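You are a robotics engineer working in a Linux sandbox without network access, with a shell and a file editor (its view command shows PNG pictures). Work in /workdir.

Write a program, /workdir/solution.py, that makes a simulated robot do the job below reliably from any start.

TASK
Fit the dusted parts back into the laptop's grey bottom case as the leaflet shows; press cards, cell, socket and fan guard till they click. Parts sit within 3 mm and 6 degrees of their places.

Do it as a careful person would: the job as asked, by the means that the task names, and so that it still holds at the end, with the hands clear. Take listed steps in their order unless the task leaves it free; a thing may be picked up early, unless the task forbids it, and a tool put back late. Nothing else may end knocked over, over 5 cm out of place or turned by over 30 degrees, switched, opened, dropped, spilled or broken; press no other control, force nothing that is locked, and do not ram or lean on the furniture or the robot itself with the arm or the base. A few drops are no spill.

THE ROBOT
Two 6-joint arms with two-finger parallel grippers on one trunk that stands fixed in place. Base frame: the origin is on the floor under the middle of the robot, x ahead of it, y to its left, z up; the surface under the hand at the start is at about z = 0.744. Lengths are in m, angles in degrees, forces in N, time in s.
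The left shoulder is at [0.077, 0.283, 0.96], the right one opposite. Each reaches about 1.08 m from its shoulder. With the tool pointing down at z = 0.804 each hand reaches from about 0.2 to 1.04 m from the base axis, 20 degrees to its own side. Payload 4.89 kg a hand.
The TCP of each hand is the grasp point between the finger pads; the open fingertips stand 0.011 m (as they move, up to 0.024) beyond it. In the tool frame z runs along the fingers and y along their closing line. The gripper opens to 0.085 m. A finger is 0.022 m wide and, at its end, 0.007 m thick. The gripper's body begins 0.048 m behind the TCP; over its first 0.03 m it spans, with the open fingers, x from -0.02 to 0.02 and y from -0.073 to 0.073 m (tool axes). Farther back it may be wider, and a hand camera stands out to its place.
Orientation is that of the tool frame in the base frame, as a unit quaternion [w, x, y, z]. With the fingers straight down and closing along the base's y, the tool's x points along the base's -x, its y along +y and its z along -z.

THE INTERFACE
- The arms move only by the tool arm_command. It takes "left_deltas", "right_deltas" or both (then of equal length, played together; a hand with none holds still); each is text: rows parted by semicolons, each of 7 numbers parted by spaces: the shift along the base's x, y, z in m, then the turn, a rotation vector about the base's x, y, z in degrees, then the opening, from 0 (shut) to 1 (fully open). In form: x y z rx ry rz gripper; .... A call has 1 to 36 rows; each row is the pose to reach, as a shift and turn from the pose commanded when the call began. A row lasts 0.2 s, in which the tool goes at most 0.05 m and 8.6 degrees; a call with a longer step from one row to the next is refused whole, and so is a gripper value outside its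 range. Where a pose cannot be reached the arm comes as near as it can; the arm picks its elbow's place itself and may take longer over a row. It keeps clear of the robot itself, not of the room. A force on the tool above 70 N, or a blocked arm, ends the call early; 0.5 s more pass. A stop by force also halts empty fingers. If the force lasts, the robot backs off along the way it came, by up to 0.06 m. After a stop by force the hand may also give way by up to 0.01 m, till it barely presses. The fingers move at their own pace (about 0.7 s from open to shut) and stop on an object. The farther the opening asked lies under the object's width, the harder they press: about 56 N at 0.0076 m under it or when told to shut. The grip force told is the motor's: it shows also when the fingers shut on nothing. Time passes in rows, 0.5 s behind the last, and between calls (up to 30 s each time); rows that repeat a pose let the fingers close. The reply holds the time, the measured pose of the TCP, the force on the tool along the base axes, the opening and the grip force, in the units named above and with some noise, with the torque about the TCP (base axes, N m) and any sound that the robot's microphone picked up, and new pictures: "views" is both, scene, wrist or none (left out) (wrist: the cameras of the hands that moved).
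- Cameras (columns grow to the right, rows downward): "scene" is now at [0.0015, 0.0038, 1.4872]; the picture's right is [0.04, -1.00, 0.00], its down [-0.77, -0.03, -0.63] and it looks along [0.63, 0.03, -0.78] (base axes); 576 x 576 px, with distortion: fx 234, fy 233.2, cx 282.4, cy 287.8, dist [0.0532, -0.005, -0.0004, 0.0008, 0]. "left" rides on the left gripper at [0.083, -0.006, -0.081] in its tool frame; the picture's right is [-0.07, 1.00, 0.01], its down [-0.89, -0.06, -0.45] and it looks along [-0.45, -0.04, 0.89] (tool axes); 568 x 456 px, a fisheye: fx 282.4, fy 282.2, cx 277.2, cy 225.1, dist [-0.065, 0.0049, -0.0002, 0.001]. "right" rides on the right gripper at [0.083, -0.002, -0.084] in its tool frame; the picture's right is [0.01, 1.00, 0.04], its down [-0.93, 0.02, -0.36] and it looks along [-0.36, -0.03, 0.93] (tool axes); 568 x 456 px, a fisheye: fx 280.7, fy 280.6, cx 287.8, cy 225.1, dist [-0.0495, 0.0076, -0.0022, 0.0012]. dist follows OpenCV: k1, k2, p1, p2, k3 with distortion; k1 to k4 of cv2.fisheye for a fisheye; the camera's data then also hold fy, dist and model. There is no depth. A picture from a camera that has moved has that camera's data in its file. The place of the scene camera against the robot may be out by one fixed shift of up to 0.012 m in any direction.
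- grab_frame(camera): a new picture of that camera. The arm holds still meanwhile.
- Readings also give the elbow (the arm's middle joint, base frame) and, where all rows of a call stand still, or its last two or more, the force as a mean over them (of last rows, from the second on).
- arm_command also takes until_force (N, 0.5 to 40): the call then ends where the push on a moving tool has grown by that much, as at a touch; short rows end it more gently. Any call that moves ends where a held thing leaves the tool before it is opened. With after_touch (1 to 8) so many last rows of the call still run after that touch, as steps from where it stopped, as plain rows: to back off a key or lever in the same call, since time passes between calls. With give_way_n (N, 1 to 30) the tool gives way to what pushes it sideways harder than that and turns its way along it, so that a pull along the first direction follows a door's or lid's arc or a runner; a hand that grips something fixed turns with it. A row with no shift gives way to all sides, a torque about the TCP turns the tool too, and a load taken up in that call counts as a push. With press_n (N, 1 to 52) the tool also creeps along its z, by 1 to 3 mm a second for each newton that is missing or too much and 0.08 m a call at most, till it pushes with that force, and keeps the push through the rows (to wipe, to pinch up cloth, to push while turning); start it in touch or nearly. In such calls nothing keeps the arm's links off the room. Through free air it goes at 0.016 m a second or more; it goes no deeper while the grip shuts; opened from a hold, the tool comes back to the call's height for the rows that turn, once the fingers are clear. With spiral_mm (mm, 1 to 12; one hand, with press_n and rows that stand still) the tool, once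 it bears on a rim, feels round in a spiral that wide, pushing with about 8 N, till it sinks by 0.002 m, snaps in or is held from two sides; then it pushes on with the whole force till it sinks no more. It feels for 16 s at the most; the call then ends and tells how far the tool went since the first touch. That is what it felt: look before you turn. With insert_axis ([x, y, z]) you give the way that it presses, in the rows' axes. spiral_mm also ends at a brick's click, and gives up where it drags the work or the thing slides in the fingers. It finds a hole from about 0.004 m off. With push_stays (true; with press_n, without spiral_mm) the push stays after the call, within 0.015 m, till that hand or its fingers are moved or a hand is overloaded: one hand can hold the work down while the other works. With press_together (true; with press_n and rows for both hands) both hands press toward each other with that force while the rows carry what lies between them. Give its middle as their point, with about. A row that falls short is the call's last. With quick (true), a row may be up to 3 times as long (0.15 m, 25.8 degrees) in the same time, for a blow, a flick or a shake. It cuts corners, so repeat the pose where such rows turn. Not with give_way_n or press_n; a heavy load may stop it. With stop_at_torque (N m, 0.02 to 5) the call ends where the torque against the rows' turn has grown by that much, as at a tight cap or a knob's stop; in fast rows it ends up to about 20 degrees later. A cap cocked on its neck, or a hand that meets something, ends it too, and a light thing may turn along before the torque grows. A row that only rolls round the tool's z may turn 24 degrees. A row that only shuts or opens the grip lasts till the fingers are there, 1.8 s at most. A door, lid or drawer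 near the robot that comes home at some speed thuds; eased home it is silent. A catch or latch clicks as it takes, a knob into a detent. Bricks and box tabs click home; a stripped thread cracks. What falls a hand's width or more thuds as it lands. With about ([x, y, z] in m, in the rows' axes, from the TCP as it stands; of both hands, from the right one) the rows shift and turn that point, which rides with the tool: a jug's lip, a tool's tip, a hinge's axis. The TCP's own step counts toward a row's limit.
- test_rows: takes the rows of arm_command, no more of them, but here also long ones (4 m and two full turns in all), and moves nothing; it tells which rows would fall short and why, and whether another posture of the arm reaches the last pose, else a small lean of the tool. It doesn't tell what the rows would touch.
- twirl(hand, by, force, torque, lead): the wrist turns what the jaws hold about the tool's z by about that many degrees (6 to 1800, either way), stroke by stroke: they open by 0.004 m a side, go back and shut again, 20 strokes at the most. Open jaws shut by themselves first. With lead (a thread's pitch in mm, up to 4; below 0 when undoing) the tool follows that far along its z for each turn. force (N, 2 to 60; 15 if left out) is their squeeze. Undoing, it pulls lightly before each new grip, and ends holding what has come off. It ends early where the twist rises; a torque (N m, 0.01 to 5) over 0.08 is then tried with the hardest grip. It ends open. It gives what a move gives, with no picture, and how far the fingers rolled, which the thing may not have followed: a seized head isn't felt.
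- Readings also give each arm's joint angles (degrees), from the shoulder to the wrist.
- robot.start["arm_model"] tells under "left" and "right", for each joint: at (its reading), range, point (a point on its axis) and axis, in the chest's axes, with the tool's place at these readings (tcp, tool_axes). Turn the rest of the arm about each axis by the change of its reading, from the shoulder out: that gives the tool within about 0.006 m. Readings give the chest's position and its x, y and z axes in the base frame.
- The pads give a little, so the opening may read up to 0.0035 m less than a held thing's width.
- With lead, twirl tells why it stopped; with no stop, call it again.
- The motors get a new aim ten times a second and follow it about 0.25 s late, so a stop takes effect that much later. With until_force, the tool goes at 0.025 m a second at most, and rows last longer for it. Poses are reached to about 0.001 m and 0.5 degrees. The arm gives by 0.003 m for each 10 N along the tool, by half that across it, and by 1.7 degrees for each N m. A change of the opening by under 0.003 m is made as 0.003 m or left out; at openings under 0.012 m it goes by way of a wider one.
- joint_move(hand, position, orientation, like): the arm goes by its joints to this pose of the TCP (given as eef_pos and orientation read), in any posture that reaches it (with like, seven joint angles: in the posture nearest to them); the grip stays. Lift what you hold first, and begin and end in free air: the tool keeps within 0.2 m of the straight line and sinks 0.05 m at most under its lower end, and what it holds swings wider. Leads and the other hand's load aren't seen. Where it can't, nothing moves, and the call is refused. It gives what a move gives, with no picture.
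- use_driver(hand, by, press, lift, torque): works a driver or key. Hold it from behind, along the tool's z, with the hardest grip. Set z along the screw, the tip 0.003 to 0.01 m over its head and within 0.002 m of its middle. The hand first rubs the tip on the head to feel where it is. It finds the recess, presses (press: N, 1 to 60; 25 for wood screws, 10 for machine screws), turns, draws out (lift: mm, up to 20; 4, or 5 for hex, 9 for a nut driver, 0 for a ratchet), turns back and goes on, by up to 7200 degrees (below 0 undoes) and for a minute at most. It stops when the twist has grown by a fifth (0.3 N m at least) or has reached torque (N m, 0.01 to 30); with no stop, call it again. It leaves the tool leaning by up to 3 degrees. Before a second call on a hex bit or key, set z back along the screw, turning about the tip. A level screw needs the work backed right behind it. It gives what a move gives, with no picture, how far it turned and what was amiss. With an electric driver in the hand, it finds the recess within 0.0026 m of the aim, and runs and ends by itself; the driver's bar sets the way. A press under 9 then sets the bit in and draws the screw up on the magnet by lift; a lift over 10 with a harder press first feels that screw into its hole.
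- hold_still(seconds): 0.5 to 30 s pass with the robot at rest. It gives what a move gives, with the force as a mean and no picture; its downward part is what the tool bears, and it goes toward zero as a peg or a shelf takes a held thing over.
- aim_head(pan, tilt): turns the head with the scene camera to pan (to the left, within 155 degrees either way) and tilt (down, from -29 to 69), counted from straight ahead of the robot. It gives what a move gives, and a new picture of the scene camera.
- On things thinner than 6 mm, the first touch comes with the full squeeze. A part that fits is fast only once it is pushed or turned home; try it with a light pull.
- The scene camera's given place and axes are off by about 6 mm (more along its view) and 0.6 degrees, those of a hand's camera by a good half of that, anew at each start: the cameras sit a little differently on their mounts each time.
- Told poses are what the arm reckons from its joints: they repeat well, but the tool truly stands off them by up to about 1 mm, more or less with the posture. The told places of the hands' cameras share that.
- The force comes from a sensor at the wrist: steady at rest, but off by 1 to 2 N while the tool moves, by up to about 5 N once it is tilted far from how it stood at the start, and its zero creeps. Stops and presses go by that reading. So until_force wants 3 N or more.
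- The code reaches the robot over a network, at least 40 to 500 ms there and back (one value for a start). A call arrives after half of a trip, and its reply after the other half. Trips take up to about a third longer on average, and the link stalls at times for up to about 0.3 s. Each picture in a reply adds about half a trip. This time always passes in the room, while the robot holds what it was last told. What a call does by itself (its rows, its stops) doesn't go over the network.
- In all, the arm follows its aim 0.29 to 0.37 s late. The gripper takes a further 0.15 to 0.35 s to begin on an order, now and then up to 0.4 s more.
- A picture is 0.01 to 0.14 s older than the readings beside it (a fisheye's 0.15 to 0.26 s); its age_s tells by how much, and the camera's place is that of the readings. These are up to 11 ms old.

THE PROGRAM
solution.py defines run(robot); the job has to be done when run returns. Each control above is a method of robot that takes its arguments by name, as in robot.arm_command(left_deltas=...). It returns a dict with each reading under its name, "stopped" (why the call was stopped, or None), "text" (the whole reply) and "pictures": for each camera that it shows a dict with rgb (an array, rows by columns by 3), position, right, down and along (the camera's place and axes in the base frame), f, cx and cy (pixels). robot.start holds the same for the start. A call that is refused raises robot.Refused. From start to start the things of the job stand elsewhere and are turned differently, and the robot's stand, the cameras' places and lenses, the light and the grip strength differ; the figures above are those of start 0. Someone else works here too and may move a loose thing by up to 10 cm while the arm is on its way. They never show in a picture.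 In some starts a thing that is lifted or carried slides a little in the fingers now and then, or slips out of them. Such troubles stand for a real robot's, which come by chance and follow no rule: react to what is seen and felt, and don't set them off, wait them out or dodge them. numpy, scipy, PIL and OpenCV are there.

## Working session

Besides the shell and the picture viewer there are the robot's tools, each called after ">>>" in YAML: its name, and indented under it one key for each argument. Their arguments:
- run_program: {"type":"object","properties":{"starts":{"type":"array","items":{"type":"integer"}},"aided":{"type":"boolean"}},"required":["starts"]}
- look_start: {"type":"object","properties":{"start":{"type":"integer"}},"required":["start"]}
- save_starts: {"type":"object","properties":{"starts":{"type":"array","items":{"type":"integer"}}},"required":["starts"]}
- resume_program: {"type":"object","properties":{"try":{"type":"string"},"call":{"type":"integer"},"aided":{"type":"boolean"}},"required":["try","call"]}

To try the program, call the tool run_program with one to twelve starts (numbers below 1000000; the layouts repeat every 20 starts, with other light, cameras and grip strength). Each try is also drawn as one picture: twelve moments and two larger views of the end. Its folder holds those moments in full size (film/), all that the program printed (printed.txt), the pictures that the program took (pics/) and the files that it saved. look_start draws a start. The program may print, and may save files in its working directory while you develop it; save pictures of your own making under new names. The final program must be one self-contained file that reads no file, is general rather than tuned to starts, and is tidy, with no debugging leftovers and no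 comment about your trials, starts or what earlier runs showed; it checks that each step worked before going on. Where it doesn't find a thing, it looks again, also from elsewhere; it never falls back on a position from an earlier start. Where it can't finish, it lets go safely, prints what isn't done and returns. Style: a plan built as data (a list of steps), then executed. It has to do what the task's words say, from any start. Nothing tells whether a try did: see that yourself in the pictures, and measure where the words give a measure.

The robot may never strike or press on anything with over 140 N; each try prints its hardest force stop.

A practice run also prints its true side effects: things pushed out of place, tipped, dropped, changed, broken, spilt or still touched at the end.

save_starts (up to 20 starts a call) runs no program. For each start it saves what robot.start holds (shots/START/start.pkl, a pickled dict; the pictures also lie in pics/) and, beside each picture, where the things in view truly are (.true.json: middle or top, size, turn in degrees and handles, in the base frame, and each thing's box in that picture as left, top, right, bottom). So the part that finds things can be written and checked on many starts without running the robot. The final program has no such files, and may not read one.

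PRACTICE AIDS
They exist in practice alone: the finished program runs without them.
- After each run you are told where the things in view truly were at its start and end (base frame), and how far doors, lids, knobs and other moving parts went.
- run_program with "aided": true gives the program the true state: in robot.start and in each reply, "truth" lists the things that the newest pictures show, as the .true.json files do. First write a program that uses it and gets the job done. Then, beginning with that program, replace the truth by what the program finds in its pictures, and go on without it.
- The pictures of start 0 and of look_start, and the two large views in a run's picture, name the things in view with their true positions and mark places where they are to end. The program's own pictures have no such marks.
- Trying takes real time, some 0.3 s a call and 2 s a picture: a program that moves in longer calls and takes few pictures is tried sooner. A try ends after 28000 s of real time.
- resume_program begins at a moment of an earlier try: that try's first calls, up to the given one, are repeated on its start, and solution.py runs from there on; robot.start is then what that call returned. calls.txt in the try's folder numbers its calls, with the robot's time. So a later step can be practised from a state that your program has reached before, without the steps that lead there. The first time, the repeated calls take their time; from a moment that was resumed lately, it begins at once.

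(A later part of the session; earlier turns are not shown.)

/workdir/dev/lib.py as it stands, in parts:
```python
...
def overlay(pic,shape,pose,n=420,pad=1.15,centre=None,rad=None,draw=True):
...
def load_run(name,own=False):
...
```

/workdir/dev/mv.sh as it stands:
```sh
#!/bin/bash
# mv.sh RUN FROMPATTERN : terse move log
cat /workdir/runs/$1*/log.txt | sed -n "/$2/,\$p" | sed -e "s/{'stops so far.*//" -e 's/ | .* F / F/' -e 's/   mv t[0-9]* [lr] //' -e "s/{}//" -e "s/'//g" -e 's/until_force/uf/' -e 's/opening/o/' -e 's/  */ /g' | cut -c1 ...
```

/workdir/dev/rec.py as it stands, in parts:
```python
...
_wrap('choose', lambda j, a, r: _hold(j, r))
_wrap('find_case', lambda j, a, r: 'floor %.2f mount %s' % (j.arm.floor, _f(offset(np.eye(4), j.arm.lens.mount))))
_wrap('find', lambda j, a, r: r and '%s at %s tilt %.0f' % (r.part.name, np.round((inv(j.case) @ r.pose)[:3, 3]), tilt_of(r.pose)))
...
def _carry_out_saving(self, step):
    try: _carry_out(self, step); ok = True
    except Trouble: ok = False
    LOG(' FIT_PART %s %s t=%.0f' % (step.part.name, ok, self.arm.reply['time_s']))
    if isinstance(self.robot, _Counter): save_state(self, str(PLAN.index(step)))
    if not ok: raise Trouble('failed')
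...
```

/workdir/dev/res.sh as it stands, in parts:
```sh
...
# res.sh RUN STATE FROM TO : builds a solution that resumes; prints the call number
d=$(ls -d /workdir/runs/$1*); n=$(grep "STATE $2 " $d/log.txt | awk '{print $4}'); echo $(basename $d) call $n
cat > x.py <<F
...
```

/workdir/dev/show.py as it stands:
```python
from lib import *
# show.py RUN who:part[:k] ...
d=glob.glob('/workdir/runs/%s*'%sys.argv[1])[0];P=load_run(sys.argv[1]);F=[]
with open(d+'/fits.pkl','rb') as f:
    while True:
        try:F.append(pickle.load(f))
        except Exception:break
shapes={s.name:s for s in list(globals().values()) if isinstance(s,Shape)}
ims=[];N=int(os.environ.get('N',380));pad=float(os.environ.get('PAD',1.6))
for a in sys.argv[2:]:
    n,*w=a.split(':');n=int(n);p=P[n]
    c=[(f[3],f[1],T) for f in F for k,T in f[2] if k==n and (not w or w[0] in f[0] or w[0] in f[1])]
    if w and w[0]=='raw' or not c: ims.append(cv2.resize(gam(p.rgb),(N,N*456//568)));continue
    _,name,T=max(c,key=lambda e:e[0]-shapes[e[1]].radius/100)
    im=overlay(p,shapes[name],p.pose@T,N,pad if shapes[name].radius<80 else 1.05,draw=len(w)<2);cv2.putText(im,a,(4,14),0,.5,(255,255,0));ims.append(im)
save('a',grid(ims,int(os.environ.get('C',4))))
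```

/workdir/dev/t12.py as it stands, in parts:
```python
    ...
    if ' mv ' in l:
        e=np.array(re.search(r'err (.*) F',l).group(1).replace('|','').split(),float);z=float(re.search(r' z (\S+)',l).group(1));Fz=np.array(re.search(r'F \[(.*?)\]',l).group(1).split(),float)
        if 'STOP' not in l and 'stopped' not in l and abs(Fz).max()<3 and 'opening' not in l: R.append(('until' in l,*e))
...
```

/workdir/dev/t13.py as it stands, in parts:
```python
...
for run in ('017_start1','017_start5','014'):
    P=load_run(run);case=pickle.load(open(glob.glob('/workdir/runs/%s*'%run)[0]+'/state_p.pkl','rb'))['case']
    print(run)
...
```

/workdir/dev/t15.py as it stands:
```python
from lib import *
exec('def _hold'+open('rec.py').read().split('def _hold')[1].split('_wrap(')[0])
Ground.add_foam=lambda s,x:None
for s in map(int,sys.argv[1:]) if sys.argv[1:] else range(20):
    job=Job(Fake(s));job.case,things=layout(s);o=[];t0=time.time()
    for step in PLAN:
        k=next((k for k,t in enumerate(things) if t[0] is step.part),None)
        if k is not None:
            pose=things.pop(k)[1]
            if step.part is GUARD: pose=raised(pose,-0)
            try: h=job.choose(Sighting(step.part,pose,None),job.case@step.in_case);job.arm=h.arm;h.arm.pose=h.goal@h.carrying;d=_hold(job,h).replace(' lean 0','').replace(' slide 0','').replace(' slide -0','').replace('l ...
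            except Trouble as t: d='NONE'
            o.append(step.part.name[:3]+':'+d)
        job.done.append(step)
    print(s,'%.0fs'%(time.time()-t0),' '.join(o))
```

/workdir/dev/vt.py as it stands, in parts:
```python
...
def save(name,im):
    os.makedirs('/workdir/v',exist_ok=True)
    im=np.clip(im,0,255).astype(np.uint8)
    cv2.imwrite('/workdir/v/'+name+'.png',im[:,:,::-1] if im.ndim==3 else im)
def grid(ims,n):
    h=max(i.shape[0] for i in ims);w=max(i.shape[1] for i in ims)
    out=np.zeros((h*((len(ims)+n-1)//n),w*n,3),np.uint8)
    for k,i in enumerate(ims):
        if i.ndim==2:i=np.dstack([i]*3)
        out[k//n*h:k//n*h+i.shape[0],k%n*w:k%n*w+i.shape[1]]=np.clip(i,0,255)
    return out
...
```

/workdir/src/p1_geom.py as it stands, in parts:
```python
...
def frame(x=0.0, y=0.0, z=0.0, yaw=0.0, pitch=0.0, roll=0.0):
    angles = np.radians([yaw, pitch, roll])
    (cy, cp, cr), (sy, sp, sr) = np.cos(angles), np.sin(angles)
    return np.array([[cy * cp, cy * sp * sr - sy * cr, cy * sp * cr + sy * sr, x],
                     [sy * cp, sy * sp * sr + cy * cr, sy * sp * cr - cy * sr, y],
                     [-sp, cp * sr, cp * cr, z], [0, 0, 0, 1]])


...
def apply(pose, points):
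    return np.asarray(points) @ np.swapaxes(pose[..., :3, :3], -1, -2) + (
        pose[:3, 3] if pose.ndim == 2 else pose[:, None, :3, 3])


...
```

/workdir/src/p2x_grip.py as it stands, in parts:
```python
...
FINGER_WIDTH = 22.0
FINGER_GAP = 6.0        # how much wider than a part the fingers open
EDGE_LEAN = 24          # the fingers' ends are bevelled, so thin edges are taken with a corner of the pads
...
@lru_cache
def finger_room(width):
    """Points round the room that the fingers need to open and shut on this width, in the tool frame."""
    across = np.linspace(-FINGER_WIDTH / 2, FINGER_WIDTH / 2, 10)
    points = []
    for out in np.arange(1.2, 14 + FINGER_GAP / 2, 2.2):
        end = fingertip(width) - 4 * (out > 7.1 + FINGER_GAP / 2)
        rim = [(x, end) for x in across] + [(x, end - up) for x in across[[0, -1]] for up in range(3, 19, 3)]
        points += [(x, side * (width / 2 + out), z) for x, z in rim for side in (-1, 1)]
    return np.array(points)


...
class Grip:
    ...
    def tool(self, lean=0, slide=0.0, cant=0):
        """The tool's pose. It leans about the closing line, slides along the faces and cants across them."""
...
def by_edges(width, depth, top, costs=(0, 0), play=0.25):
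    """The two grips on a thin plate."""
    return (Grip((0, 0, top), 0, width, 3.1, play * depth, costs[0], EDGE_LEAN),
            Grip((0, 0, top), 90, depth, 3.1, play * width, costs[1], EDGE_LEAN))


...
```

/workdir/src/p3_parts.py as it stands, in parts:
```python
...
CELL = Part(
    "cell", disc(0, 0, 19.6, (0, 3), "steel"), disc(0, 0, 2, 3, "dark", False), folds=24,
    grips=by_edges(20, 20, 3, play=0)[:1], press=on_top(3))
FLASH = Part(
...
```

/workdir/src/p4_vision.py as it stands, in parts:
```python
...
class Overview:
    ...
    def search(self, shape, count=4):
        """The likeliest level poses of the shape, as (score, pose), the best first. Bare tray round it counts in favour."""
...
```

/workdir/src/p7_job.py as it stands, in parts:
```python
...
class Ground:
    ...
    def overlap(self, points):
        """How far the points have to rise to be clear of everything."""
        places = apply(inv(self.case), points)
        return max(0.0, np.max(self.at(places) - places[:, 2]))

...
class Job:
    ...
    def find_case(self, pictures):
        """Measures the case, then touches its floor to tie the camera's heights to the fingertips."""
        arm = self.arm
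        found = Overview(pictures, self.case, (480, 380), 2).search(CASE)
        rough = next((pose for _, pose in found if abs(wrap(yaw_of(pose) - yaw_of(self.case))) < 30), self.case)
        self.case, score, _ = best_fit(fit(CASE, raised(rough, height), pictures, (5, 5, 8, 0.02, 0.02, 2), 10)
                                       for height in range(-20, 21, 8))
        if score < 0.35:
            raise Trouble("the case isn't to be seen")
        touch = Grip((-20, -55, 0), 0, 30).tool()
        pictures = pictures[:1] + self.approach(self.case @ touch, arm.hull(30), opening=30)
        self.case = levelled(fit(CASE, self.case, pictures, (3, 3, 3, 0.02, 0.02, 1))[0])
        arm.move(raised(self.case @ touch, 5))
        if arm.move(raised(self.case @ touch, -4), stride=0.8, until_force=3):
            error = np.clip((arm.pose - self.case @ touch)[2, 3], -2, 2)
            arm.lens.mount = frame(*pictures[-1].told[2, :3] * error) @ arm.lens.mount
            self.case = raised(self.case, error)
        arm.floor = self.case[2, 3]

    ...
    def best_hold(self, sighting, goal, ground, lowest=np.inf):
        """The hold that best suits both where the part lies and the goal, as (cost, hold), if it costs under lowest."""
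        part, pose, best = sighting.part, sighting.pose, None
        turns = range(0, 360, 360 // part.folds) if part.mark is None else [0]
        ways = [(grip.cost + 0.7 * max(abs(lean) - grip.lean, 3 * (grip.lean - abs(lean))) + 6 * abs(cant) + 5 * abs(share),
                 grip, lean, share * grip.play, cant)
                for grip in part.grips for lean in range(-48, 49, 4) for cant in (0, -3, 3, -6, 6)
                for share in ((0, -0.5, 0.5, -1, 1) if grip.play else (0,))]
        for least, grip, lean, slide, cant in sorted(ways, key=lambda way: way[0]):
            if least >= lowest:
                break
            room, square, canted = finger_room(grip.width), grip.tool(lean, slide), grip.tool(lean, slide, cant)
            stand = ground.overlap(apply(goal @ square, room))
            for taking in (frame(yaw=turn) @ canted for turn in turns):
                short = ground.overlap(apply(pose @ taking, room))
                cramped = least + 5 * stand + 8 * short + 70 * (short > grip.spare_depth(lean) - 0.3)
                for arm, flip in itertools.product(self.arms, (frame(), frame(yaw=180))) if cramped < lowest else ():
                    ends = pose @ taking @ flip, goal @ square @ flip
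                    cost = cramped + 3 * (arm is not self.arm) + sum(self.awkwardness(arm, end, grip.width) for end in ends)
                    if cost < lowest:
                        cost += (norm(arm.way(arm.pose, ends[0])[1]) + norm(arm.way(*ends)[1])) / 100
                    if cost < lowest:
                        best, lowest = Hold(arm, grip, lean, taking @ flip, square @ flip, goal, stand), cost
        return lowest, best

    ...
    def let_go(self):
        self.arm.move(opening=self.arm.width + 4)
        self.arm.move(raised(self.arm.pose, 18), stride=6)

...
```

View /workdir/start0/pics/000_scene.png

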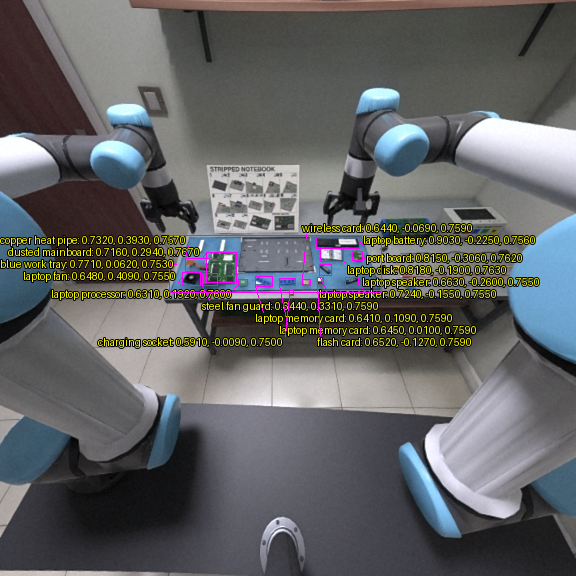

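```bash
cd /workdir/src; python - <<'E'
import re
def sub(f,a,b):
    s=open(f).read(); assert a in s,(f,a); open(f,'w').write(s.replace(a,b))
sub('p2x_grip.py','FINGER_GAP = 6.0        # how much wider than a part the fingers open','FINGER_GAP = 6.0        # how much wider than a part the fingers open to take it\nRELEASE_GAP = 4.0       # and to let go of it')
sub('p2x_grip.py','''def finger_room(width):
    """Points round the room that the fingers need to open and shut on this width, in the tool frame."""''','''def finger_room(width, gap):
    """Points round the room that the fingers need to open by a gap from this width, in the tool frame."""''')
sub('p2x_grip.py','14 + FINGER_GAP / 2','14 + gap / 2')
sub('p2x_grip.py','7.1 + FINGER_GAP / 2','7.1 + gap / 2')
sub('p7_job.py','''            room, square, canted = finger_room(grip.width), grip.tool(lean, slide), grip.tool(lean, slide, cant)
            stand = ground.overlap(apply(goal @ square, room))''','''            square, canted = grip.tool(lean, slide), grip.tool(lean, slide, cant)
            stand = ground.overlap(apply(goal @ square, finger_room(grip.width, RELEASE_GAP)))''')
sub('p7_job.py','apply(pose @ taking, room)','apply(pose @ taking, finger_room(grip.width, FINGER_GAP))')
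sub('p7_job.py','self.arm.width + 4','self.arm.width + RELEASE_GAP')
sub('p3_parts.py','by_edges(20, 20, 3, play=0)[:1]','by_edges(20, 20, 3, play=0)')
E
cd ../dev; cat > lg.py <<'E'
import sys,re,glob,numpy as np
# lg.py RUN [part ...|bad] : one compact line per part
for d in sorted(glob.glob('/workdir/runs/%s*'%sys.argv[1])):
  txt=open(d+'/log.txt').read()
  print('==',d.split('/')[-1],len(re.findall('FIT_PART .* True',txt)),'fitted',(re.findall(r'mv t(\d+)',txt) or ['?'])[-1],'s')
  for b in txt.split(' STATE'):
    m=re.search(r'FIT_PART (.*) (True|False)',b);name=m.group(1) if m else 'x'
    if len(sys.argv)>2 and not any(a in name or (a=='bad' and ('TROUBLE' in b or 'False' in b or 'RELAY' in b)) for a in sys.argv[2:]): continue
    o=[];best=None;state='find_case'
    for l in b.split('\n')[1:]:
        if l.startswith('  measure'):
            e,c=map(float,re.search(r' e (\S+) c (\S+)',l).groups());n=re.search(r'\[(\d+),',l).group(1)
            if best and best[0]==n: best[1].append(e*c**.5);o.pop()
            else: best=(n,[e*c**.5])
            o.append('see#%s '%n+'/'.join('%d'%(100*v) for v in sorted(best[1])[::-1][:2]))
            continue
        best=None
        if l.startswith('  fit'):
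            w=l.split()[1];v=np.array(re.search(r'moved (.*) score',l).group(1).split(),float);sc=float(re.search(r'score (\S+)',l).group(1));n=re.search(r'\[(\d+)',l).group(1)
            big=abs(v[:3]).max()>.9 or abs(v[3:]).max()>2.5
            if w=='check' or big or sc<.55: o.append('%s#%s'%(w[:4],n)+'(%.1f %.1f %.1f%s)'%(*v[:3],' r%.0f,%.0f,%.0f'%tuple(v[3:]) if abs(v[3:]).max()>2 else '')+('s%d'%(sc*100) if sc<.6 else ''))
            state=w
        elif 'CHOOSE' in l: o.append(re.sub(r' (lean|slide|cant) -?0\b| flip \d+','',l[8:]))
        elif l.startswith(' FIND ') and ('bad' in sys.argv or 'TROUBLE' in b): o.append('@'+re.sub(r' +',' ',l[6:]).replace(name+' at ','').replace(' tilt 0','').replace('.',''))
        elif ' mv ' in l:
            e=np.array(re.search(r'err (.*) \|',l).group(1).split(),float);F=np.array(re.search(r'F \[(.*?)\]',l).group(1).split(),float)
            if "'until_force': 4" in l:
                if state=='seat': o.append('v%.1f'%(e[2]-3))
                elif 'STOP' in l and state=='pick': o.append('b%.1f'%e[2])
            elif "'until_force': 3" in l and state=='find_case': o.append('touch%.1f'%(e[2]-4))
            elif 'until_force' in l and 'STOP' in l: o.append('GUARD%.1f'%e[2])
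            if 'heard' in l: o.append(re.search(r"heard': '(.*?)'",l).group(1)+'@%.0f/%.0f'%(F[2],np.hypot(*F[:2])))
            if 'stopped' in l: o.append('!'+l[l.index('):')+2:][:28])
        elif 'TROUBLE attempt' in l or 'TROUBLE find' in l: o.append('**'+l[9:58].replace('attempt ','')+'**')
        elif 'FIND_CASE' in l: o.append(l[11:23])
        elif 'FIT_PART' in l: o.append(l.split()[-1]+(' FAILED' if 'False' in l else ''))
    if o: print(name[:7],':',' '.join(o))
E
python t15.py 0 3 5 8 13 18; ./mk.sh rec.py; python dry.py 1 30
```

```text
0 0s mai:lw26 pro:lw35L-24 fan:lw54 fan:lw58 hea:lw14stand0.7 mem:lw68L-24S4 mem:lw30L24stand2.5 fla:lw22L-24 wir:lw30L-24 soc:rw14L-8S-7 por:rw36 dis:rw4 bat:rw54 spe:rw56 spe:rw56
3 1s mai:rw26 pro:rw35L-24 fan:rw54 fan:rw58 hea:rw14L-4S4stand1.5 mem:rw30L24stand2.5 mem:rw30L-24stand2.5 cel:rw20L-24stand0.9 fla:rw22L24 wir:lw30L-24 soc:rw18 por:rw36 dis:rw4 bat:rw54 spe:rw56 spe:rw56
5 3s mai:lw26L-16RELAY pro:lw35L-24 fan:lw54L12 fan:lw58L12 hea:lw14L44stand3.0 mem:rw68L-24S4camlow mem:rw30L-24stand2.5 cel:rw20L-20camlow fla:rw42L-24stand2.5 wir:rw30L-24 soc:rw18L-8S4 por:rw36 dis:rw4L8 bat:rw54 spe:rw56 spe:rw56
8 1s mai:lw26 pro:lw35L-24 fan:lw54 fan:lw58 hea:lw14L12stand2.0 mem:lw68L-24S4 mem:lw30L24stand2.5 cel:rw20L-24stand0.9 fla:rw22L24 wir:lw30L-24 soc:rw18 por:rw36 dis:rw4 bat:rw54 spe:rw56 spe:rw56
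13 1s mai:lw26 pro:rw35L24 fan:rw54 fan:rw58 hea:rw14stand0.7 mem:rw68L24 mem:rw30L24stand2.5 cel:rw20L24stand0.9 fla:rw22L24 wir:rw30L-24 soc:rw18 por:rw36 dis:rw4 bat:rw54 spe:rw56 spe:rw56
18 1s mai:lw26L8 pro:lw35L-24 fan:lw54 fan:lw58 hea:rw62stand2.4 mem:rw68L-24S4 mem:rw30L24stand2.5 cel:rw20L24stand0.9 fla:rw22L-24 wir:rw30L-24 soc:rw18 por:rw36 dis:rw4 bat:rw54 spe:rw56 spe:rw56
ok so far
```

>>> run_program:
  starts: [1,5]
  aided: true

```text
start 1: the program ran to its end; ended at 739 s after 432 calls; force stops 1, the hardest at 70 N; side effects: none; picture: runs/022_start1/film.png
truly, at the start (base frame, m): dusted mainboard middle [0.663, 0.25, 0.768], turned 126.0 degrees; laptop processor middle [0.582, 0.085, 0.757], turned -75.0 degrees; copper heat pipe middle [0.674, 0.262, 0.753], turned 90.0 degrees; laptop fan middle [0.602, 0.322, 0.752], turned -91.0 degrees; laptop battery middle [0.815, -0.349, 0.753], turned 85.0 degrees; laptop disk middle [0.731, -0.282, 0.761], turned -88.0 degrees; laptop speaker middle [0.596, -0.326, 0.753], turned -5.0 degrees; laptop speaker middle [0.57, -0.371, 0.753], turned -3.0 degrees; port board middle [0.717, -0.411, 0.76], turned -86.0 degrees; steel fan guard middle [0.598, 0.223, 0.757], turned -85.0 degrees; laptop memory card middle [0.583, 0.011, 0.757], turned 90.0 degrees; laptop memory card middle [0.574, -0.084, 0.757], turned 86.0 degrees; wireless card middle [0.576, -0.172, 0.757], turned -71.0 degrees; flash card middle [0.569, -0.231, 0.757], turned -88.0 degrees; clock cell middle [0.581, 0.152, 0.757], turned 90.0 degrees; charging socket middle [0.753, -0.489, 0.747], turned -2.0 degrees
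truly, at the end (base frame, m): dusted mainboard middle [0.798, -0.067, 0.762], turned -91.0 degrees; laptop processor middle [0.822, -0.013, 0.76], turned -91.0 degrees; copper heat pipe middle [0.824, 0.034, 0.76], turned -91.0 degrees; laptop fan middle [0.803, 0.069, 0.757], turned -91.0 degrees; laptop battery middle [0.815, -0.349, 0.753], turned 85.0 degrees; laptop disk middle [0.731, -0.282, 0.761], turned -88.0 degrees; laptop speaker middle [0.596, -0.326, 0.753], turned -5.0 degrees; laptop speaker middle [0.57, -0.371, 0.753], turned -3.0 degrees; port board middle [0.717, -0.411, 0.76], turned -86.0 degrees; steel fan guard middle [0.803, 0.069, 0.761], turned -91.0 degrees; laptop memory card middle [0.83, -0.09, 0.759], turned -91.0 degrees; laptop memory card middle [0.774, -0.089, 0.759], turned -92.0 degrees; wireless card middle [0.576, -0.172, 0.757], turned -71.0 degrees; flash card middle [0.569, -0.231, 0.757], turned -88.0 degrees; clock cell middle [0.571, 0.15, 0.754], turned 89.0 degrees; charging socket middle [0.753, -0.489, 0.747], turned -2.0 degrees
The heat pipe: it doesn't sit right.
The cell: the fingers missed it.
The cell: the fingers missed it.
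The cell isn't to be seen.
Stopped: failed. Not fitted: cell, flash card, wireless card, socket, port board, disk, battery, speaker, speaker

start 5: the program ran to its end; ended at 1075 s after 602 calls; force stops 0; side effects: none; picture: runs/022_start5/film.png
truly, at the start (base frame, m): dusted mainboard middle [0.955, 0.2, 0.768], turned 136.0 degrees; laptop processor middle [0.699, 0.074, 0.759], turned 93.0 degrees; copper heat pipe middle [0.791, 0.23, 0.756], turned 77.0 degrees; laptop fan middle [0.696, 0.293, 0.754], turned 154.0 degrees; laptop battery middle [0.967, -0.342, 0.755], turned 110.0 degrees; laptop disk middle [0.851, -0.31, 0.762], turned 97.0 degrees; laptop speaker middle [0.731, -0.443, 0.754], turned 45.0 degrees; laptop speaker middle [0.8, -0.393, 0.754], turned 122.0 degrees; port board middle [0.883, -0.45, 0.76], turned 138.0 degrees; steel fan guard middle [0.702, 0.208, 0.758], turned 94.0 degrees; laptop memory card middle [0.701, -0.007, 0.758], turned 83.0 degrees; laptop memory card middle [0.707, -0.11, 0.758], turned 84.0 degrees; wireless card middle [0.718, -0.187, 0.758], turned 85.0 degrees; flash card middle [0.723, -0.247, 0.758], turned -57.0 degrees; clock cell middle [0.692, 0.131, 0.758], turned -99.0 degrees; charging socket middle [0.706, -0.346, 0.755], turned 167.0 degrees
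truly, at the end (base frame, m): dusted mainboard middle [0.925, -0.062, 0.763], turned -86.0 degrees; copper heat pipe middle [0.941, 0.041, 0.761], turned -86.0 degrees; laptop fan middle [0.918, 0.073, 0.759], turned -86.0 degrees; laptop battery middle [0.822, -0.005, 0.76], turned -86.0 degrees; laptop disk middle [0.833, -0.163, 0.763], turned -86.0 degrees; laptop speaker middle [0.77, 0.05, 0.759], turned 95.0 degrees; laptop speaker middle [0.784, -0.174, 0.759], turned -86.0 degrees; port board middle [0.921, -0.189, 0.76], turned -86.0 degrees; steel fan guard middle [0.918, 0.073, 0.762], turned 94.0 degrees; laptop memory card middle [0.958, -0.082, 0.761], turned -85.0 degrees; laptop memory card middle [0.902, -0.086, 0.761], turned -86.0 degrees; wireless card middle [0.888, 0.007, 0.761], turned -86.0 degrees; flash card middle [0.907, -0.143, 0.761], turned -86.0 degrees; clock cell middle [0.967, -0.139, 0.76], turned -104.0 degrees; blue plug middle [0.713, -0.557, 0.747], turned 4.0 degrees; red plug middle [0.771, -0.615, 0.748], turned 4.0 degrees
The mainboard: stopped in row 9 (left hand): the held thing left the tool; the commanded pose is now the measured one.
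The cell: the fingers missed it.
The socket: stopped in row 8 (right hand): the held thing left the tool; the commanded pose is now the measured one.
```

```bash
cd /workdir/dev; python lg.py 022
```

```text
== 022_start1 7 fitted 543 s
x : touch0.1 floor 752.29 touch0.3 floor 751.99
mainboa : see#30 65/16 l w26 v-0.2 chec#36(0.7 -0.3 0.1) t=169
process : see#38 62/39 l w35 lean -24 seat#42(1.0 -0.1 0.0) v0.2 chec#44(0.1 0.2 0.6) t=212
fan : see#46 29/23 see#48 23/21 see#58 69/18 l w54 v0.9 chec#66(0.3 -0.3 0.3) t=313
fan gua : see#68 88/26 l w58 v1.9 chec#74(0.1 0.0 1.3) snap@24/2 t=358
heat pi : see#76 58/49 @[-316 -81 -10] tilt 9 l w14 stand0.7 in_h#80(-0.6 -0.7 0.8 r-1,2,0)s54 seat#80(0.2 -1.0 0.1) v0.4 chec#82(-0.0 -0.0 0.6 r-2,2,-0)s52 **it doesn't sit right** see#84 54/47 @[-89 74 1] t=406
memory  : see#86 66/23 l w68 lean -24 slide 4 v0.7 chec#92(0.4 0.1 1.8) snap@8/3 t=455
memory  : see#94 80/27 l w30 lean 24 stand2.5 v1.8 chec#100(-0.4 0.4 2.0) snap@0/1 t=504
cell : see#102 73/36 @[-203 -172 3] tilt 4 l w20 lean 24 stand0.9 ! the force on the tool passe **the fingers missed it** see#106 76/35 @[-202 -174 3] l w20 lean 24 stand0.9 **the fingers missed it** see#110 37/26 see#113 28/26 see#115 29/28 see#117 32/29 see#119 37/27 see#121 34/31 see#131 35/35 see#133 20/20 see#135 22/21 see#137 35/33 see#139 27/19 see#141 21/21 see#151 34/32 see#153 23/20 see#155 38/35 see#157 24/20 see#159 32/32 t=736 FAILED
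== 022_start5 16 fitted 1067 s
x : touch0.1 floor 753.89 touch0.3 floor 752.99
mainboa : see#30 67/15 @[-250 96 7] l w26 lean -16 RELAY ! the held thing left the too **stopped in row 9 (left hand): the held th** see#34 61/12 @[-70 -21 9] tilt 1 r w26 lean -4 pick#36(0.0 -0.3 1.4) v0.8 chec#40(0.1 0.3 0.5)s56 t=219
process : see#42 64/40 r w35 lean -24 seat#46(0.1 0.2 0.1)s53 v0.3 seat#48(-0.2 -0.0 0.1)s51 chec#48(0.3 -0.4 1.2)s54 t=261
fan : see#50 77/16 l w54 lean 8 v1.8 chec#58(0.1 0.2 0.6) t=326
fan gua : see#60 70/27 l w58 lean 8 in_h#64(1.6 0.1 -0.2)s51 v1.7 chec#66(-0.6 -0.1 1.4) snap@12/0 t=371
heat pi : see#68 62/39 l w62 lean 40 slide 4 stand1.4 v0.5 seat#74(-0.5 -1.7 0.0) chec#74(0.3 0.4 -0.9) t=416
memory  : see#76 73/45 r w68 lean -24 slide 4 camlow pick#78(-0.4 0.4 1.1) in_h#80(0.0 0.9 0.2) v0.1 snap@-1/1 t=464
memory  : see#82 7/6 see#84 7/7 see#94 72/43 r w30 lean -24 stand2.5 pick#96(-0.2 0.7 1.7) v1.9 chec#100(-0.4 0.3 1.7) snap@8/2 t=563
cell : see#102 82/37 @[-198 -169 4] r w20 lean -20 camlow pick#104(0.6 0.8 1.2) **the fingers missed it** see#106 59/24 see#109 23/23 see#111 70/38 @[-194 -158 -1] tilt 23 r w20 lean -24 stand0.9 camlow seat#115(-0.3 -0.1 0.1)s48 v1.4 seat#117(0.2 0.1 0.1)s48 chec#117(-0.1 0.0 1.0 r2,-1,0) snap@15/0 t=658
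flash c : see#119 68/22 r w42 lean -24 stand2.5 v2.5 chec#125(-0.1 0.4 2.5)s51 snap@13/2 t=705
wireles : see#127 69/26 r w30 lean -24 v2.2 chec#133(-0.1 0.1 2.4) snap@10/1 t=755
socket : see#135 60/15 @[ 279 -188 -5] r w18 lean -8 ! the held thing left the too **stopped in row 8 (right hand): the held t** see#139 79/16 @[ 252 -104 -4] r w18 lean -8 in_h#143(-0.1 0.1 -0.0)s44 seat#143(0.0 1.2 -0.0)s54 v2.0 seat#145(0.0 -0.1 -0.0)s48 chec#145(0.4 0.7 1.9 r3,-1,-0) snap@27/2 t=837
port bo : see#147 62/24 r w36 in_h#151(-0.1 0.1 -0.0)s53 seat#151(0.1 -0.0 0.0)s51 v0.1 seat#153(0.0 -0.1 0.0)s49 chec#153(0.6 -0.1 0.2) t=877
disk : see#155 69/30 r w4 v0.5 chec#161(0.3 0.2 0.5) t=926
battery : see#163 62/19 r w54 seat#167(0.2 -0.7 -0.0)s49 v0.8 seat#169(-0.1 0.2 0.1)s50 chec#169(0.5 -0.2 0.6) t=969
speaker : see#171 66/26 r w56 in_h#175(0.3 0.6 -0.1)s51 v1.5 chec#177(0.1 -0.2 1.0) t=1009
speaker : see#179 11/10 see#181 69/35 r w56 in_h#185(-0.1 -0.5 -0.1)s48 seat#185(-0.1 0.4 0.0)s49 v5.0 in_h#187(0.0 0.0 -0.1)s48 seat#187(0.1 0.0 0.0)s49 v2.0 seat#189(-0.1 0.0 -0.0)s52 chec#189(0.2 1.0 0.7 r4,-0,0)s57 t=1072
```

View /workdir/runs/022_start5/film.png

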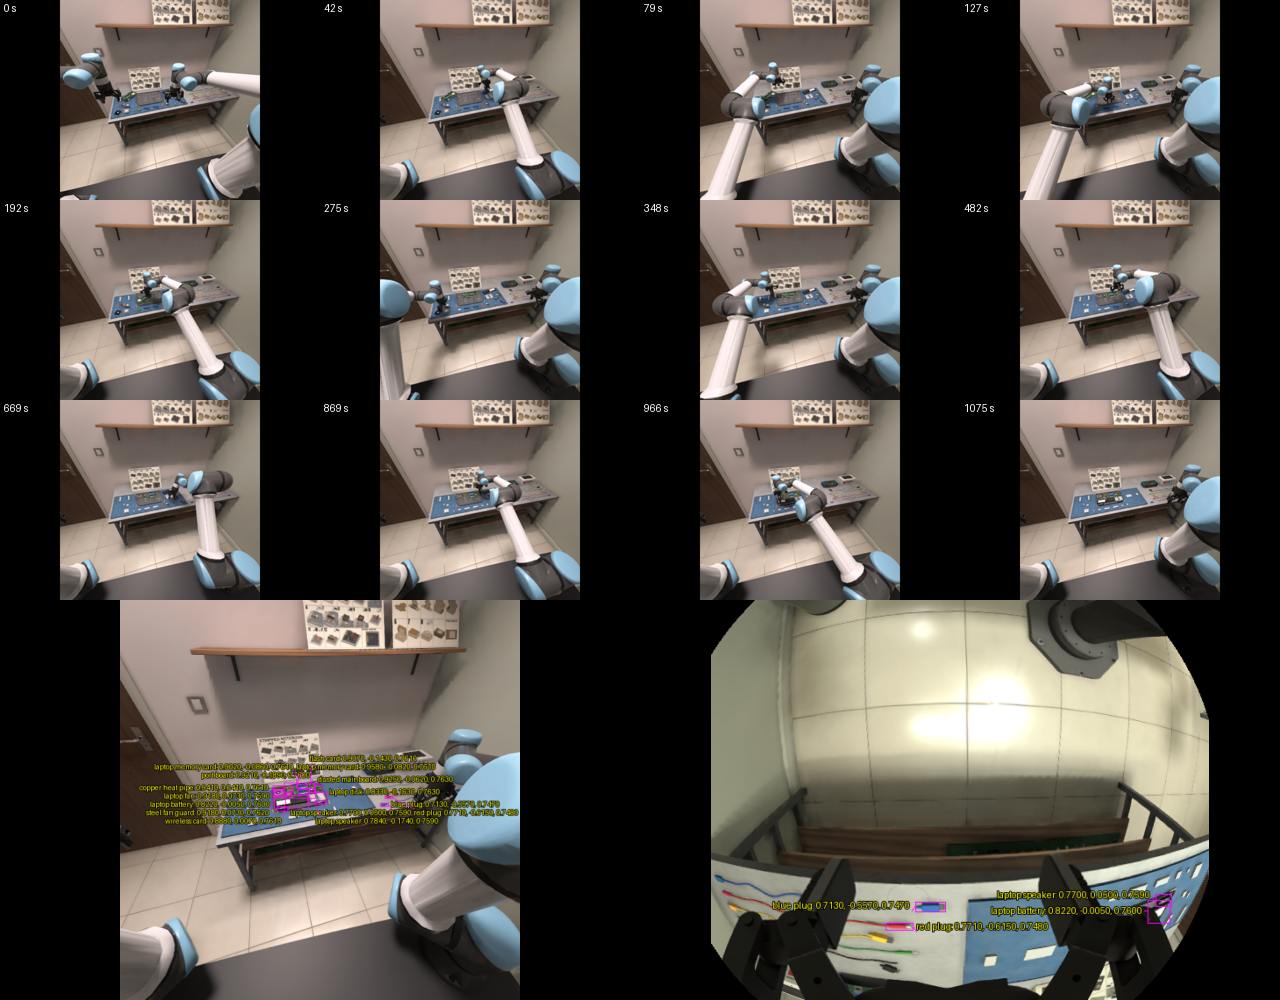

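```bash
cd /workdir/dev; ./mv.sh 022_start1 'pics \[102' | head -40; ./mv.sh 022_start5 'pics \[102' | head -50 | grep -v measure; PAD=3 N=300 python show.py 022_start1 102 104 105 106 108 109 110 111
```

```text
 measure cell pics [102, 103] at [580.4 152.7 754.8] yaw -39.4 tilt 3.9 e 0.80 c 0.84
 measure cell pics [102, 103] at [579.1 89.5 770.8] yaw -142.7 tilt 0.0 e 0.38 c 0.92
 measure cell pics [102, 103] at [616.1 211.3 744. ] yaw -101.2 tilt 0.0 e 0.25 c 0.73
 FIND cell at [-203. -172. 3.] tilt 4
 CHOOSE l w20 lean 24 slide 0 stand0.9
 fit pick cell pics [104, 105] moved 0.01 -0.18 0.56 -0.48 -0.21 0.09 score 0.86 n 92
 z 794.7 err -0.01 0.49 -0.61 F[-0.4 0.9 0.1] w 25.5 g 0 
{uf: 4} z 781.7 err 0.19 -0.24 0.37 F[-0.8 0. 0.4] w 25.8 g 0 
{o: 13} z 784.2 err 0.70 0.20 2.50 F[-1.6 0.7 2.7] w 12.9 g 1 stopped in row 1 (left hand): the force on the tool passed
 TROUBLE attempt the fingers missed it
{o: 16.9} z 783.2 err 0.00 0.00 -1.00 F[-1.3 0.8 0.7] w 16.7 g 0 
 z 801.8 err -0.10 0.00 0.60 F[-1. 0.2 -0.5] w 16.7 g 0 
 measure cell pics [106, 107] at [578.1 151.7 755.2] yaw -117.4 tilt 0.0 e 0.82 c 0.86
 measure cell pics [106, 107] at [577.8 89.8 769.8] yaw 179.9 tilt 0.0 e 0.37 c 0.93
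 measure cell pics [106, 107] at [645.2 109.9 750.9] yaw -29.5 tilt 0.0 e 0.31 c 0.87
 FIND cell at [-202. -174. 3.] tilt 0
 CHOOSE l w20 lean 24 slide 0 stand0.9
 fit pick cell pics [108, 109] moved -0.05 0.17 0.19 -0.02 0.03 0.21 score 0.94 n 92
 z 795.5 err -0.08 -0.40 0.33 F[-0.2 -0.6 -0.1] w 26.5 g 0 
{uf: 4} z 781.4 err -0.08 0.28 0.23 F[-0.8 0.1 0.4] w 26.5 g 0 
{o: 13} z 781.2 err 0.10 0.10 -0.20 F[-0.7 0.3 0.8] w 13.6 g 0 
 TROUBLE attempt the fingers missed it
{o: 17.6} z 781.2 err 0.00 0.00 0.00 F[-0.7 0.5 0.3] w 17.7 g 0 
 z 799.2 err 0.10 0.00 0.00 F[-1. 0.4 -0.3] w 17.3 g 0 
 measure cell pics [110, 111] at [577.3 91.7 752.3] yaw 175.6 tilt 0.0 e 0.27 c 0.93
 measure cell pics [110, 111] at [572.6 150.3 752.1] yaw 28.5 tilt 6.8 e 0.21 c 0.90
 measure cell pics [110, 111] at [581.5 89.7 770. ] yaw -66.8 tilt 0.0 e 0.39 c 0.93
 measure cell pics [113, 114] at [776.6 197.6 756.2] yaw 79.8 tilt 14.9 e 0.28 c 0.89
 measure cell pics [113, 114] at [838.6 196.6 753.5] yaw -154.0 tilt 17.2 e 0.31 c 0.83
 measure cell pics [113, 114] at [782.4 196.1 759.1] yaw 152.2 tilt 16.2 e 0.20 c 0.85
 measure cell pics [115, 116] at [778.5 298.8 753.7] yaw 74.9 tilt 14.1 e 0.30 c 0.88
 measure cell pics [115, 116] at [841.1 297.5 753.4] yaw -98.7 tilt 13.8 e 0.32 c 0.84
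 measure cell pics [115, 116] at [783.5 299.4 751. ] yaw 66.3 tilt 28.3 e 0.20 c 0.89
 measure cell pics [117, 118] at [577.5 27.6 754.1] yaw -168.2 tilt 8.8 e 0.31 c 0.93
 measure cell pics [117, 118] at [579.9 89.4 756.3] yaw 42.3 tilt 19.7 e 0.24 c 0.82
 measure cell pics [117, 118] at [645.1 101.3 750.9] yaw 138.1 tilt 0.0 e 0.33 c 0.97
 measure cell pics [119, 120] at [572.4 150.9 747.4] yaw 30.3 tilt 0.0 e 0.20 c 0.91
 measure cell pics [119, 120] at [577.6 92. 752.7] yaw -92.8 tilt 0.0 e 0.29 c 0.93
 measure cell pics [119, 120] at [643.6 100. 769.8] yaw -138.3 tilt 0.0 e 0.37 c 1.00
 measure cell pics [121, 122] at [ 708.2 -421.2 758.9] yaw 153.8 tilt 21.9 e 0.38 c 0.84
 FIND cell at [-198. -169. 4.] tilt 0
 CHOOSE r w20 lean -20 slide 0 camlow
 fit pick cell pics [104, 105] moved 0.62 0.82 1.19 -0.09 0.30 -0.17 score 0.75 n 92
 z 798.6 err 0.68 0.36 0.08 F[-0.1 2.2 -0.7] w 26.0 g 0 
{uf: 4} z 784.8 err -0.18 0.53 0.28 F[-0.2 2.3 -0.2] w 26.0 g 0 
{o: 13} z 784.8 err -0.10 0.00 0.00 F[-0.6 2.2 -0.6] w 13.2 g 0 
 TROUBLE attempt the fingers missed it
{o: 17.2} z 784.9 err 0.10 0.00 0.10 F[-0.6 2.1 -0.7] w 17.2 g 0 
 z 802.5 err 0.00 0.00 -0.40 F[ 0.5 1.8 -0.8] w 17.2 g 1 
 FIND cell at [-194. -158. -1.] tilt 23
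 CHOOSE r w20 lean -24 slide 0 stand0.9 camlow
 fit pick cell pics [113, 114] moved 0.31 0.01 0.40 0.50 0.42 0.20 score 0.64 n 92
 z 791.3 err 0.50 -0.01 0.26 F[-0.9 2.2 -0.4] w 26.4 g 0 
{uf: 4} z 778.3 err -0.09 0.24 0.24 F[-0.2 2. 0.2] w 26.4 g 0 
{o: 13} z 778.2 err 0.00 0.00 -0.10 F[-0.3 1.9 -0.2] w 19.6 g 50 
{uf: 15} z 793.3 err -0.50 0.00 0.10 F[-0.5 1.9 -0.5] w 19.6 g 51 
 fit in_hand cell pics [115, 116] moved 0.16 0.18 0.06 -0.14 0.63 -0.00 score 0.68 n 72
 fit seat mainboard pics [115, 116] moved -0.31 -0.09 0.08 0.00 -0.00 0.10 score 0.48 n 438
{uf: 6} z 795.4 err 0.62 0.14 0.27 F[-0.2 2.3 -0.3] w 19.6 g 50 
{uf: 4} z 786.5 err -0.18 -0.56 4.37 F[0.6 1.6 0.2] w 19.6 g 50 STOP 
{o: 23.6} z 786.2 err -0.20 0.00 -0.30 F[-0.4 1.4 -1. ] w 24.0 g 0 
 z 804.3 err 0.00 0.10 0.10 F[-0.3 2.1 -1.1] w 24.0 g 0 
 fit seat mainboard pics [117, 118] moved 0.21 0.06 0.05 0.00 0.00 -0.06 score 0.48 n 412
 fit check cell pics [117, 118] moved -0.07 0.02 1.01 2.05 -1.17 0.14 score 0.70 n 92
{uf: 4} z 789.0 err 0.45 0.17 2.76 F[-0.3 2.5 0.6] w 0.0 g 84 STOP 
 z 788.8 err 0.24 -0.38 2.80 F[-0.6 2.5 4.3] w 0.0 g 85 
 z 788.6 err -0.21 -0.27 2.80 F[0.3 2.2 9. ] w 0.0 g 84 
 z 788.5 err 0.46 -0.03 2.90 F[ 0.5 1.5 12.1] w 0.0 g 85 
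 z 787.2 err -0.18 -0.42 1.70 F[-0.2 0.4 14.8] w 0.0 g 85 {heard: snap}
 FIT_PART cell True t=658
 STATE 7 call 354
 FIND flash card at [ 181. -164. 4.] tilt 0
 CHOOSE r w42 lean -24 slide 0 stand2.5
 fit pick flash card pics [121, 122] moved 0.28 0.06 0.31 0.09 0.05 -0.07 score 0.70 n 286
 z 795.5 err 0.51 -0.79 0.39 F[-0.7 1.7 1. ] w 48.4 g 0 
```

View /workdir/v/a.png

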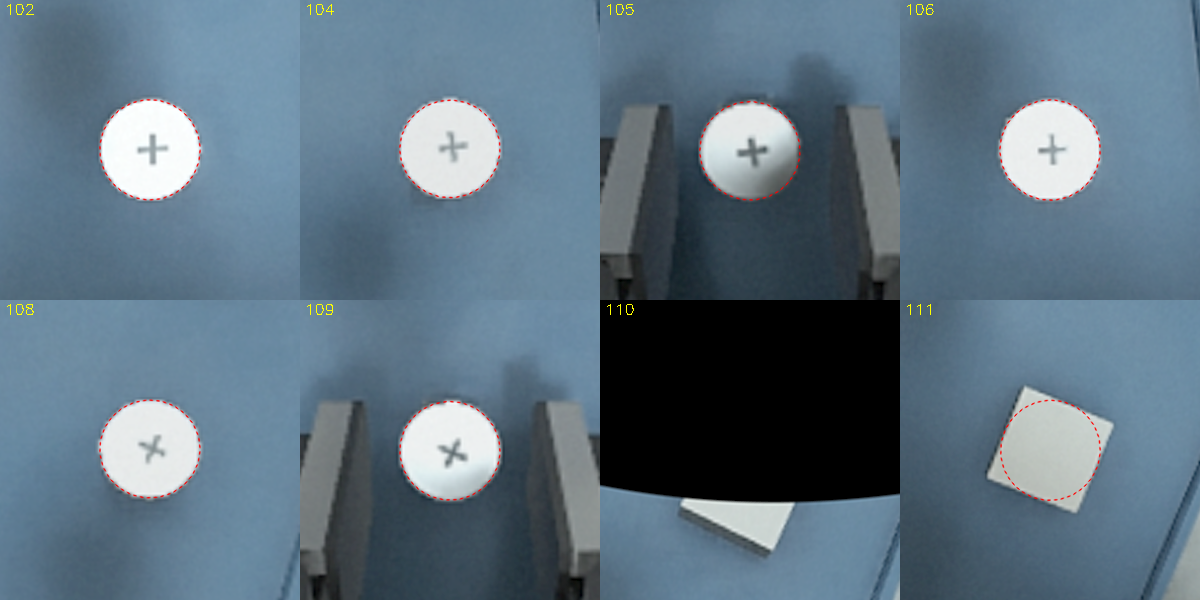

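```bash
cd /workdir/dev; grep -A3 '^CELL' src_v1/p3*.py; cat > sc.py <<'E'
import glob,re,collections,sys
S=collections.defaultdict(list)
for f in sorted(glob.glob('/workdir/runs/*/log.txt')):
    run=f.split('/')[-2]
    if int(run[:3])<int(sys.argv[1]): continue
    for l in open(f):
        m=re.match(r'  measure (.*) pics \[(\d+),.* at \[(.*?)\].* e (\S+) c (\S+)',l)
        if m: S[m.group(1)].append((round(float(m.group(4))*float(m.group(5))**.5,2),run[:3]+run[9:]+'#'+m.group(2)))
lo,hi=float(sys.argv[2]),float(sys.argv[3])
for k,v in S.items():
    if len(sys.argv)>4 and not any(a in k for a in sys.argv[4:]): continue
    print(k,len(v),' '.join('%d:%s'%(100*a,b) for a,b in sorted(v) if lo<=a<=hi))
E
python sc.py 11 0.4 0.72 cell socket; cat > z.py <<'E'
from lib import *
# z.py RUN x y z size n n ... : zoom on a place
P=load_run(sys.argv[1]);x,y,z,r=map(float,sys.argv[2:6])
save('a',grid([overlay(P[int(n)],CELL,frame(x,y,z),int(os.environ.get('N',300)),1,rad=r,draw=False) for n in sys.argv[6:]],int(os.environ.get('C',4))))
E
python z.py 022_start1 572 150 752 30 110 111 119 120
```

```text
CELL = Shape("cell", disc(0, 0, 19.6, (0, 3), "steel"), disc(0, 0, 2, 3, "dark", False), folds=24)
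SOCKET = Shape("socket", box(-6, 0, 6, 13.9, (0, 12), "yellow"), box(3, 0, 12, 14, (0, 12), "steel"))
PORTS = Shape("port board", box(0, 0, 36, 62, (0, 1.6), "green"), eyelets([(-10, -24), (-10, 24)]),
              box(9, (-11, 11), 16.9, 13.9, (1.6, 9.1), "steel"))
cell 124 41:0154#12 41:0164#68 46:0154#12 50:0154#12 59:0225#106 70:0225#111 72:0171#114
socket 189 43:0164#108 44:0171#148 44:0171#160 45:0164#114 45:0171#152 45:0171#156 45:0171#164 48:0164#108 50:0164#114 50:0171#144 51:0164#114 57:0175#318 59:0175#242 59:0175#280 59:0175#356 60:0225#135 62:0175#192 62:0175#226
```

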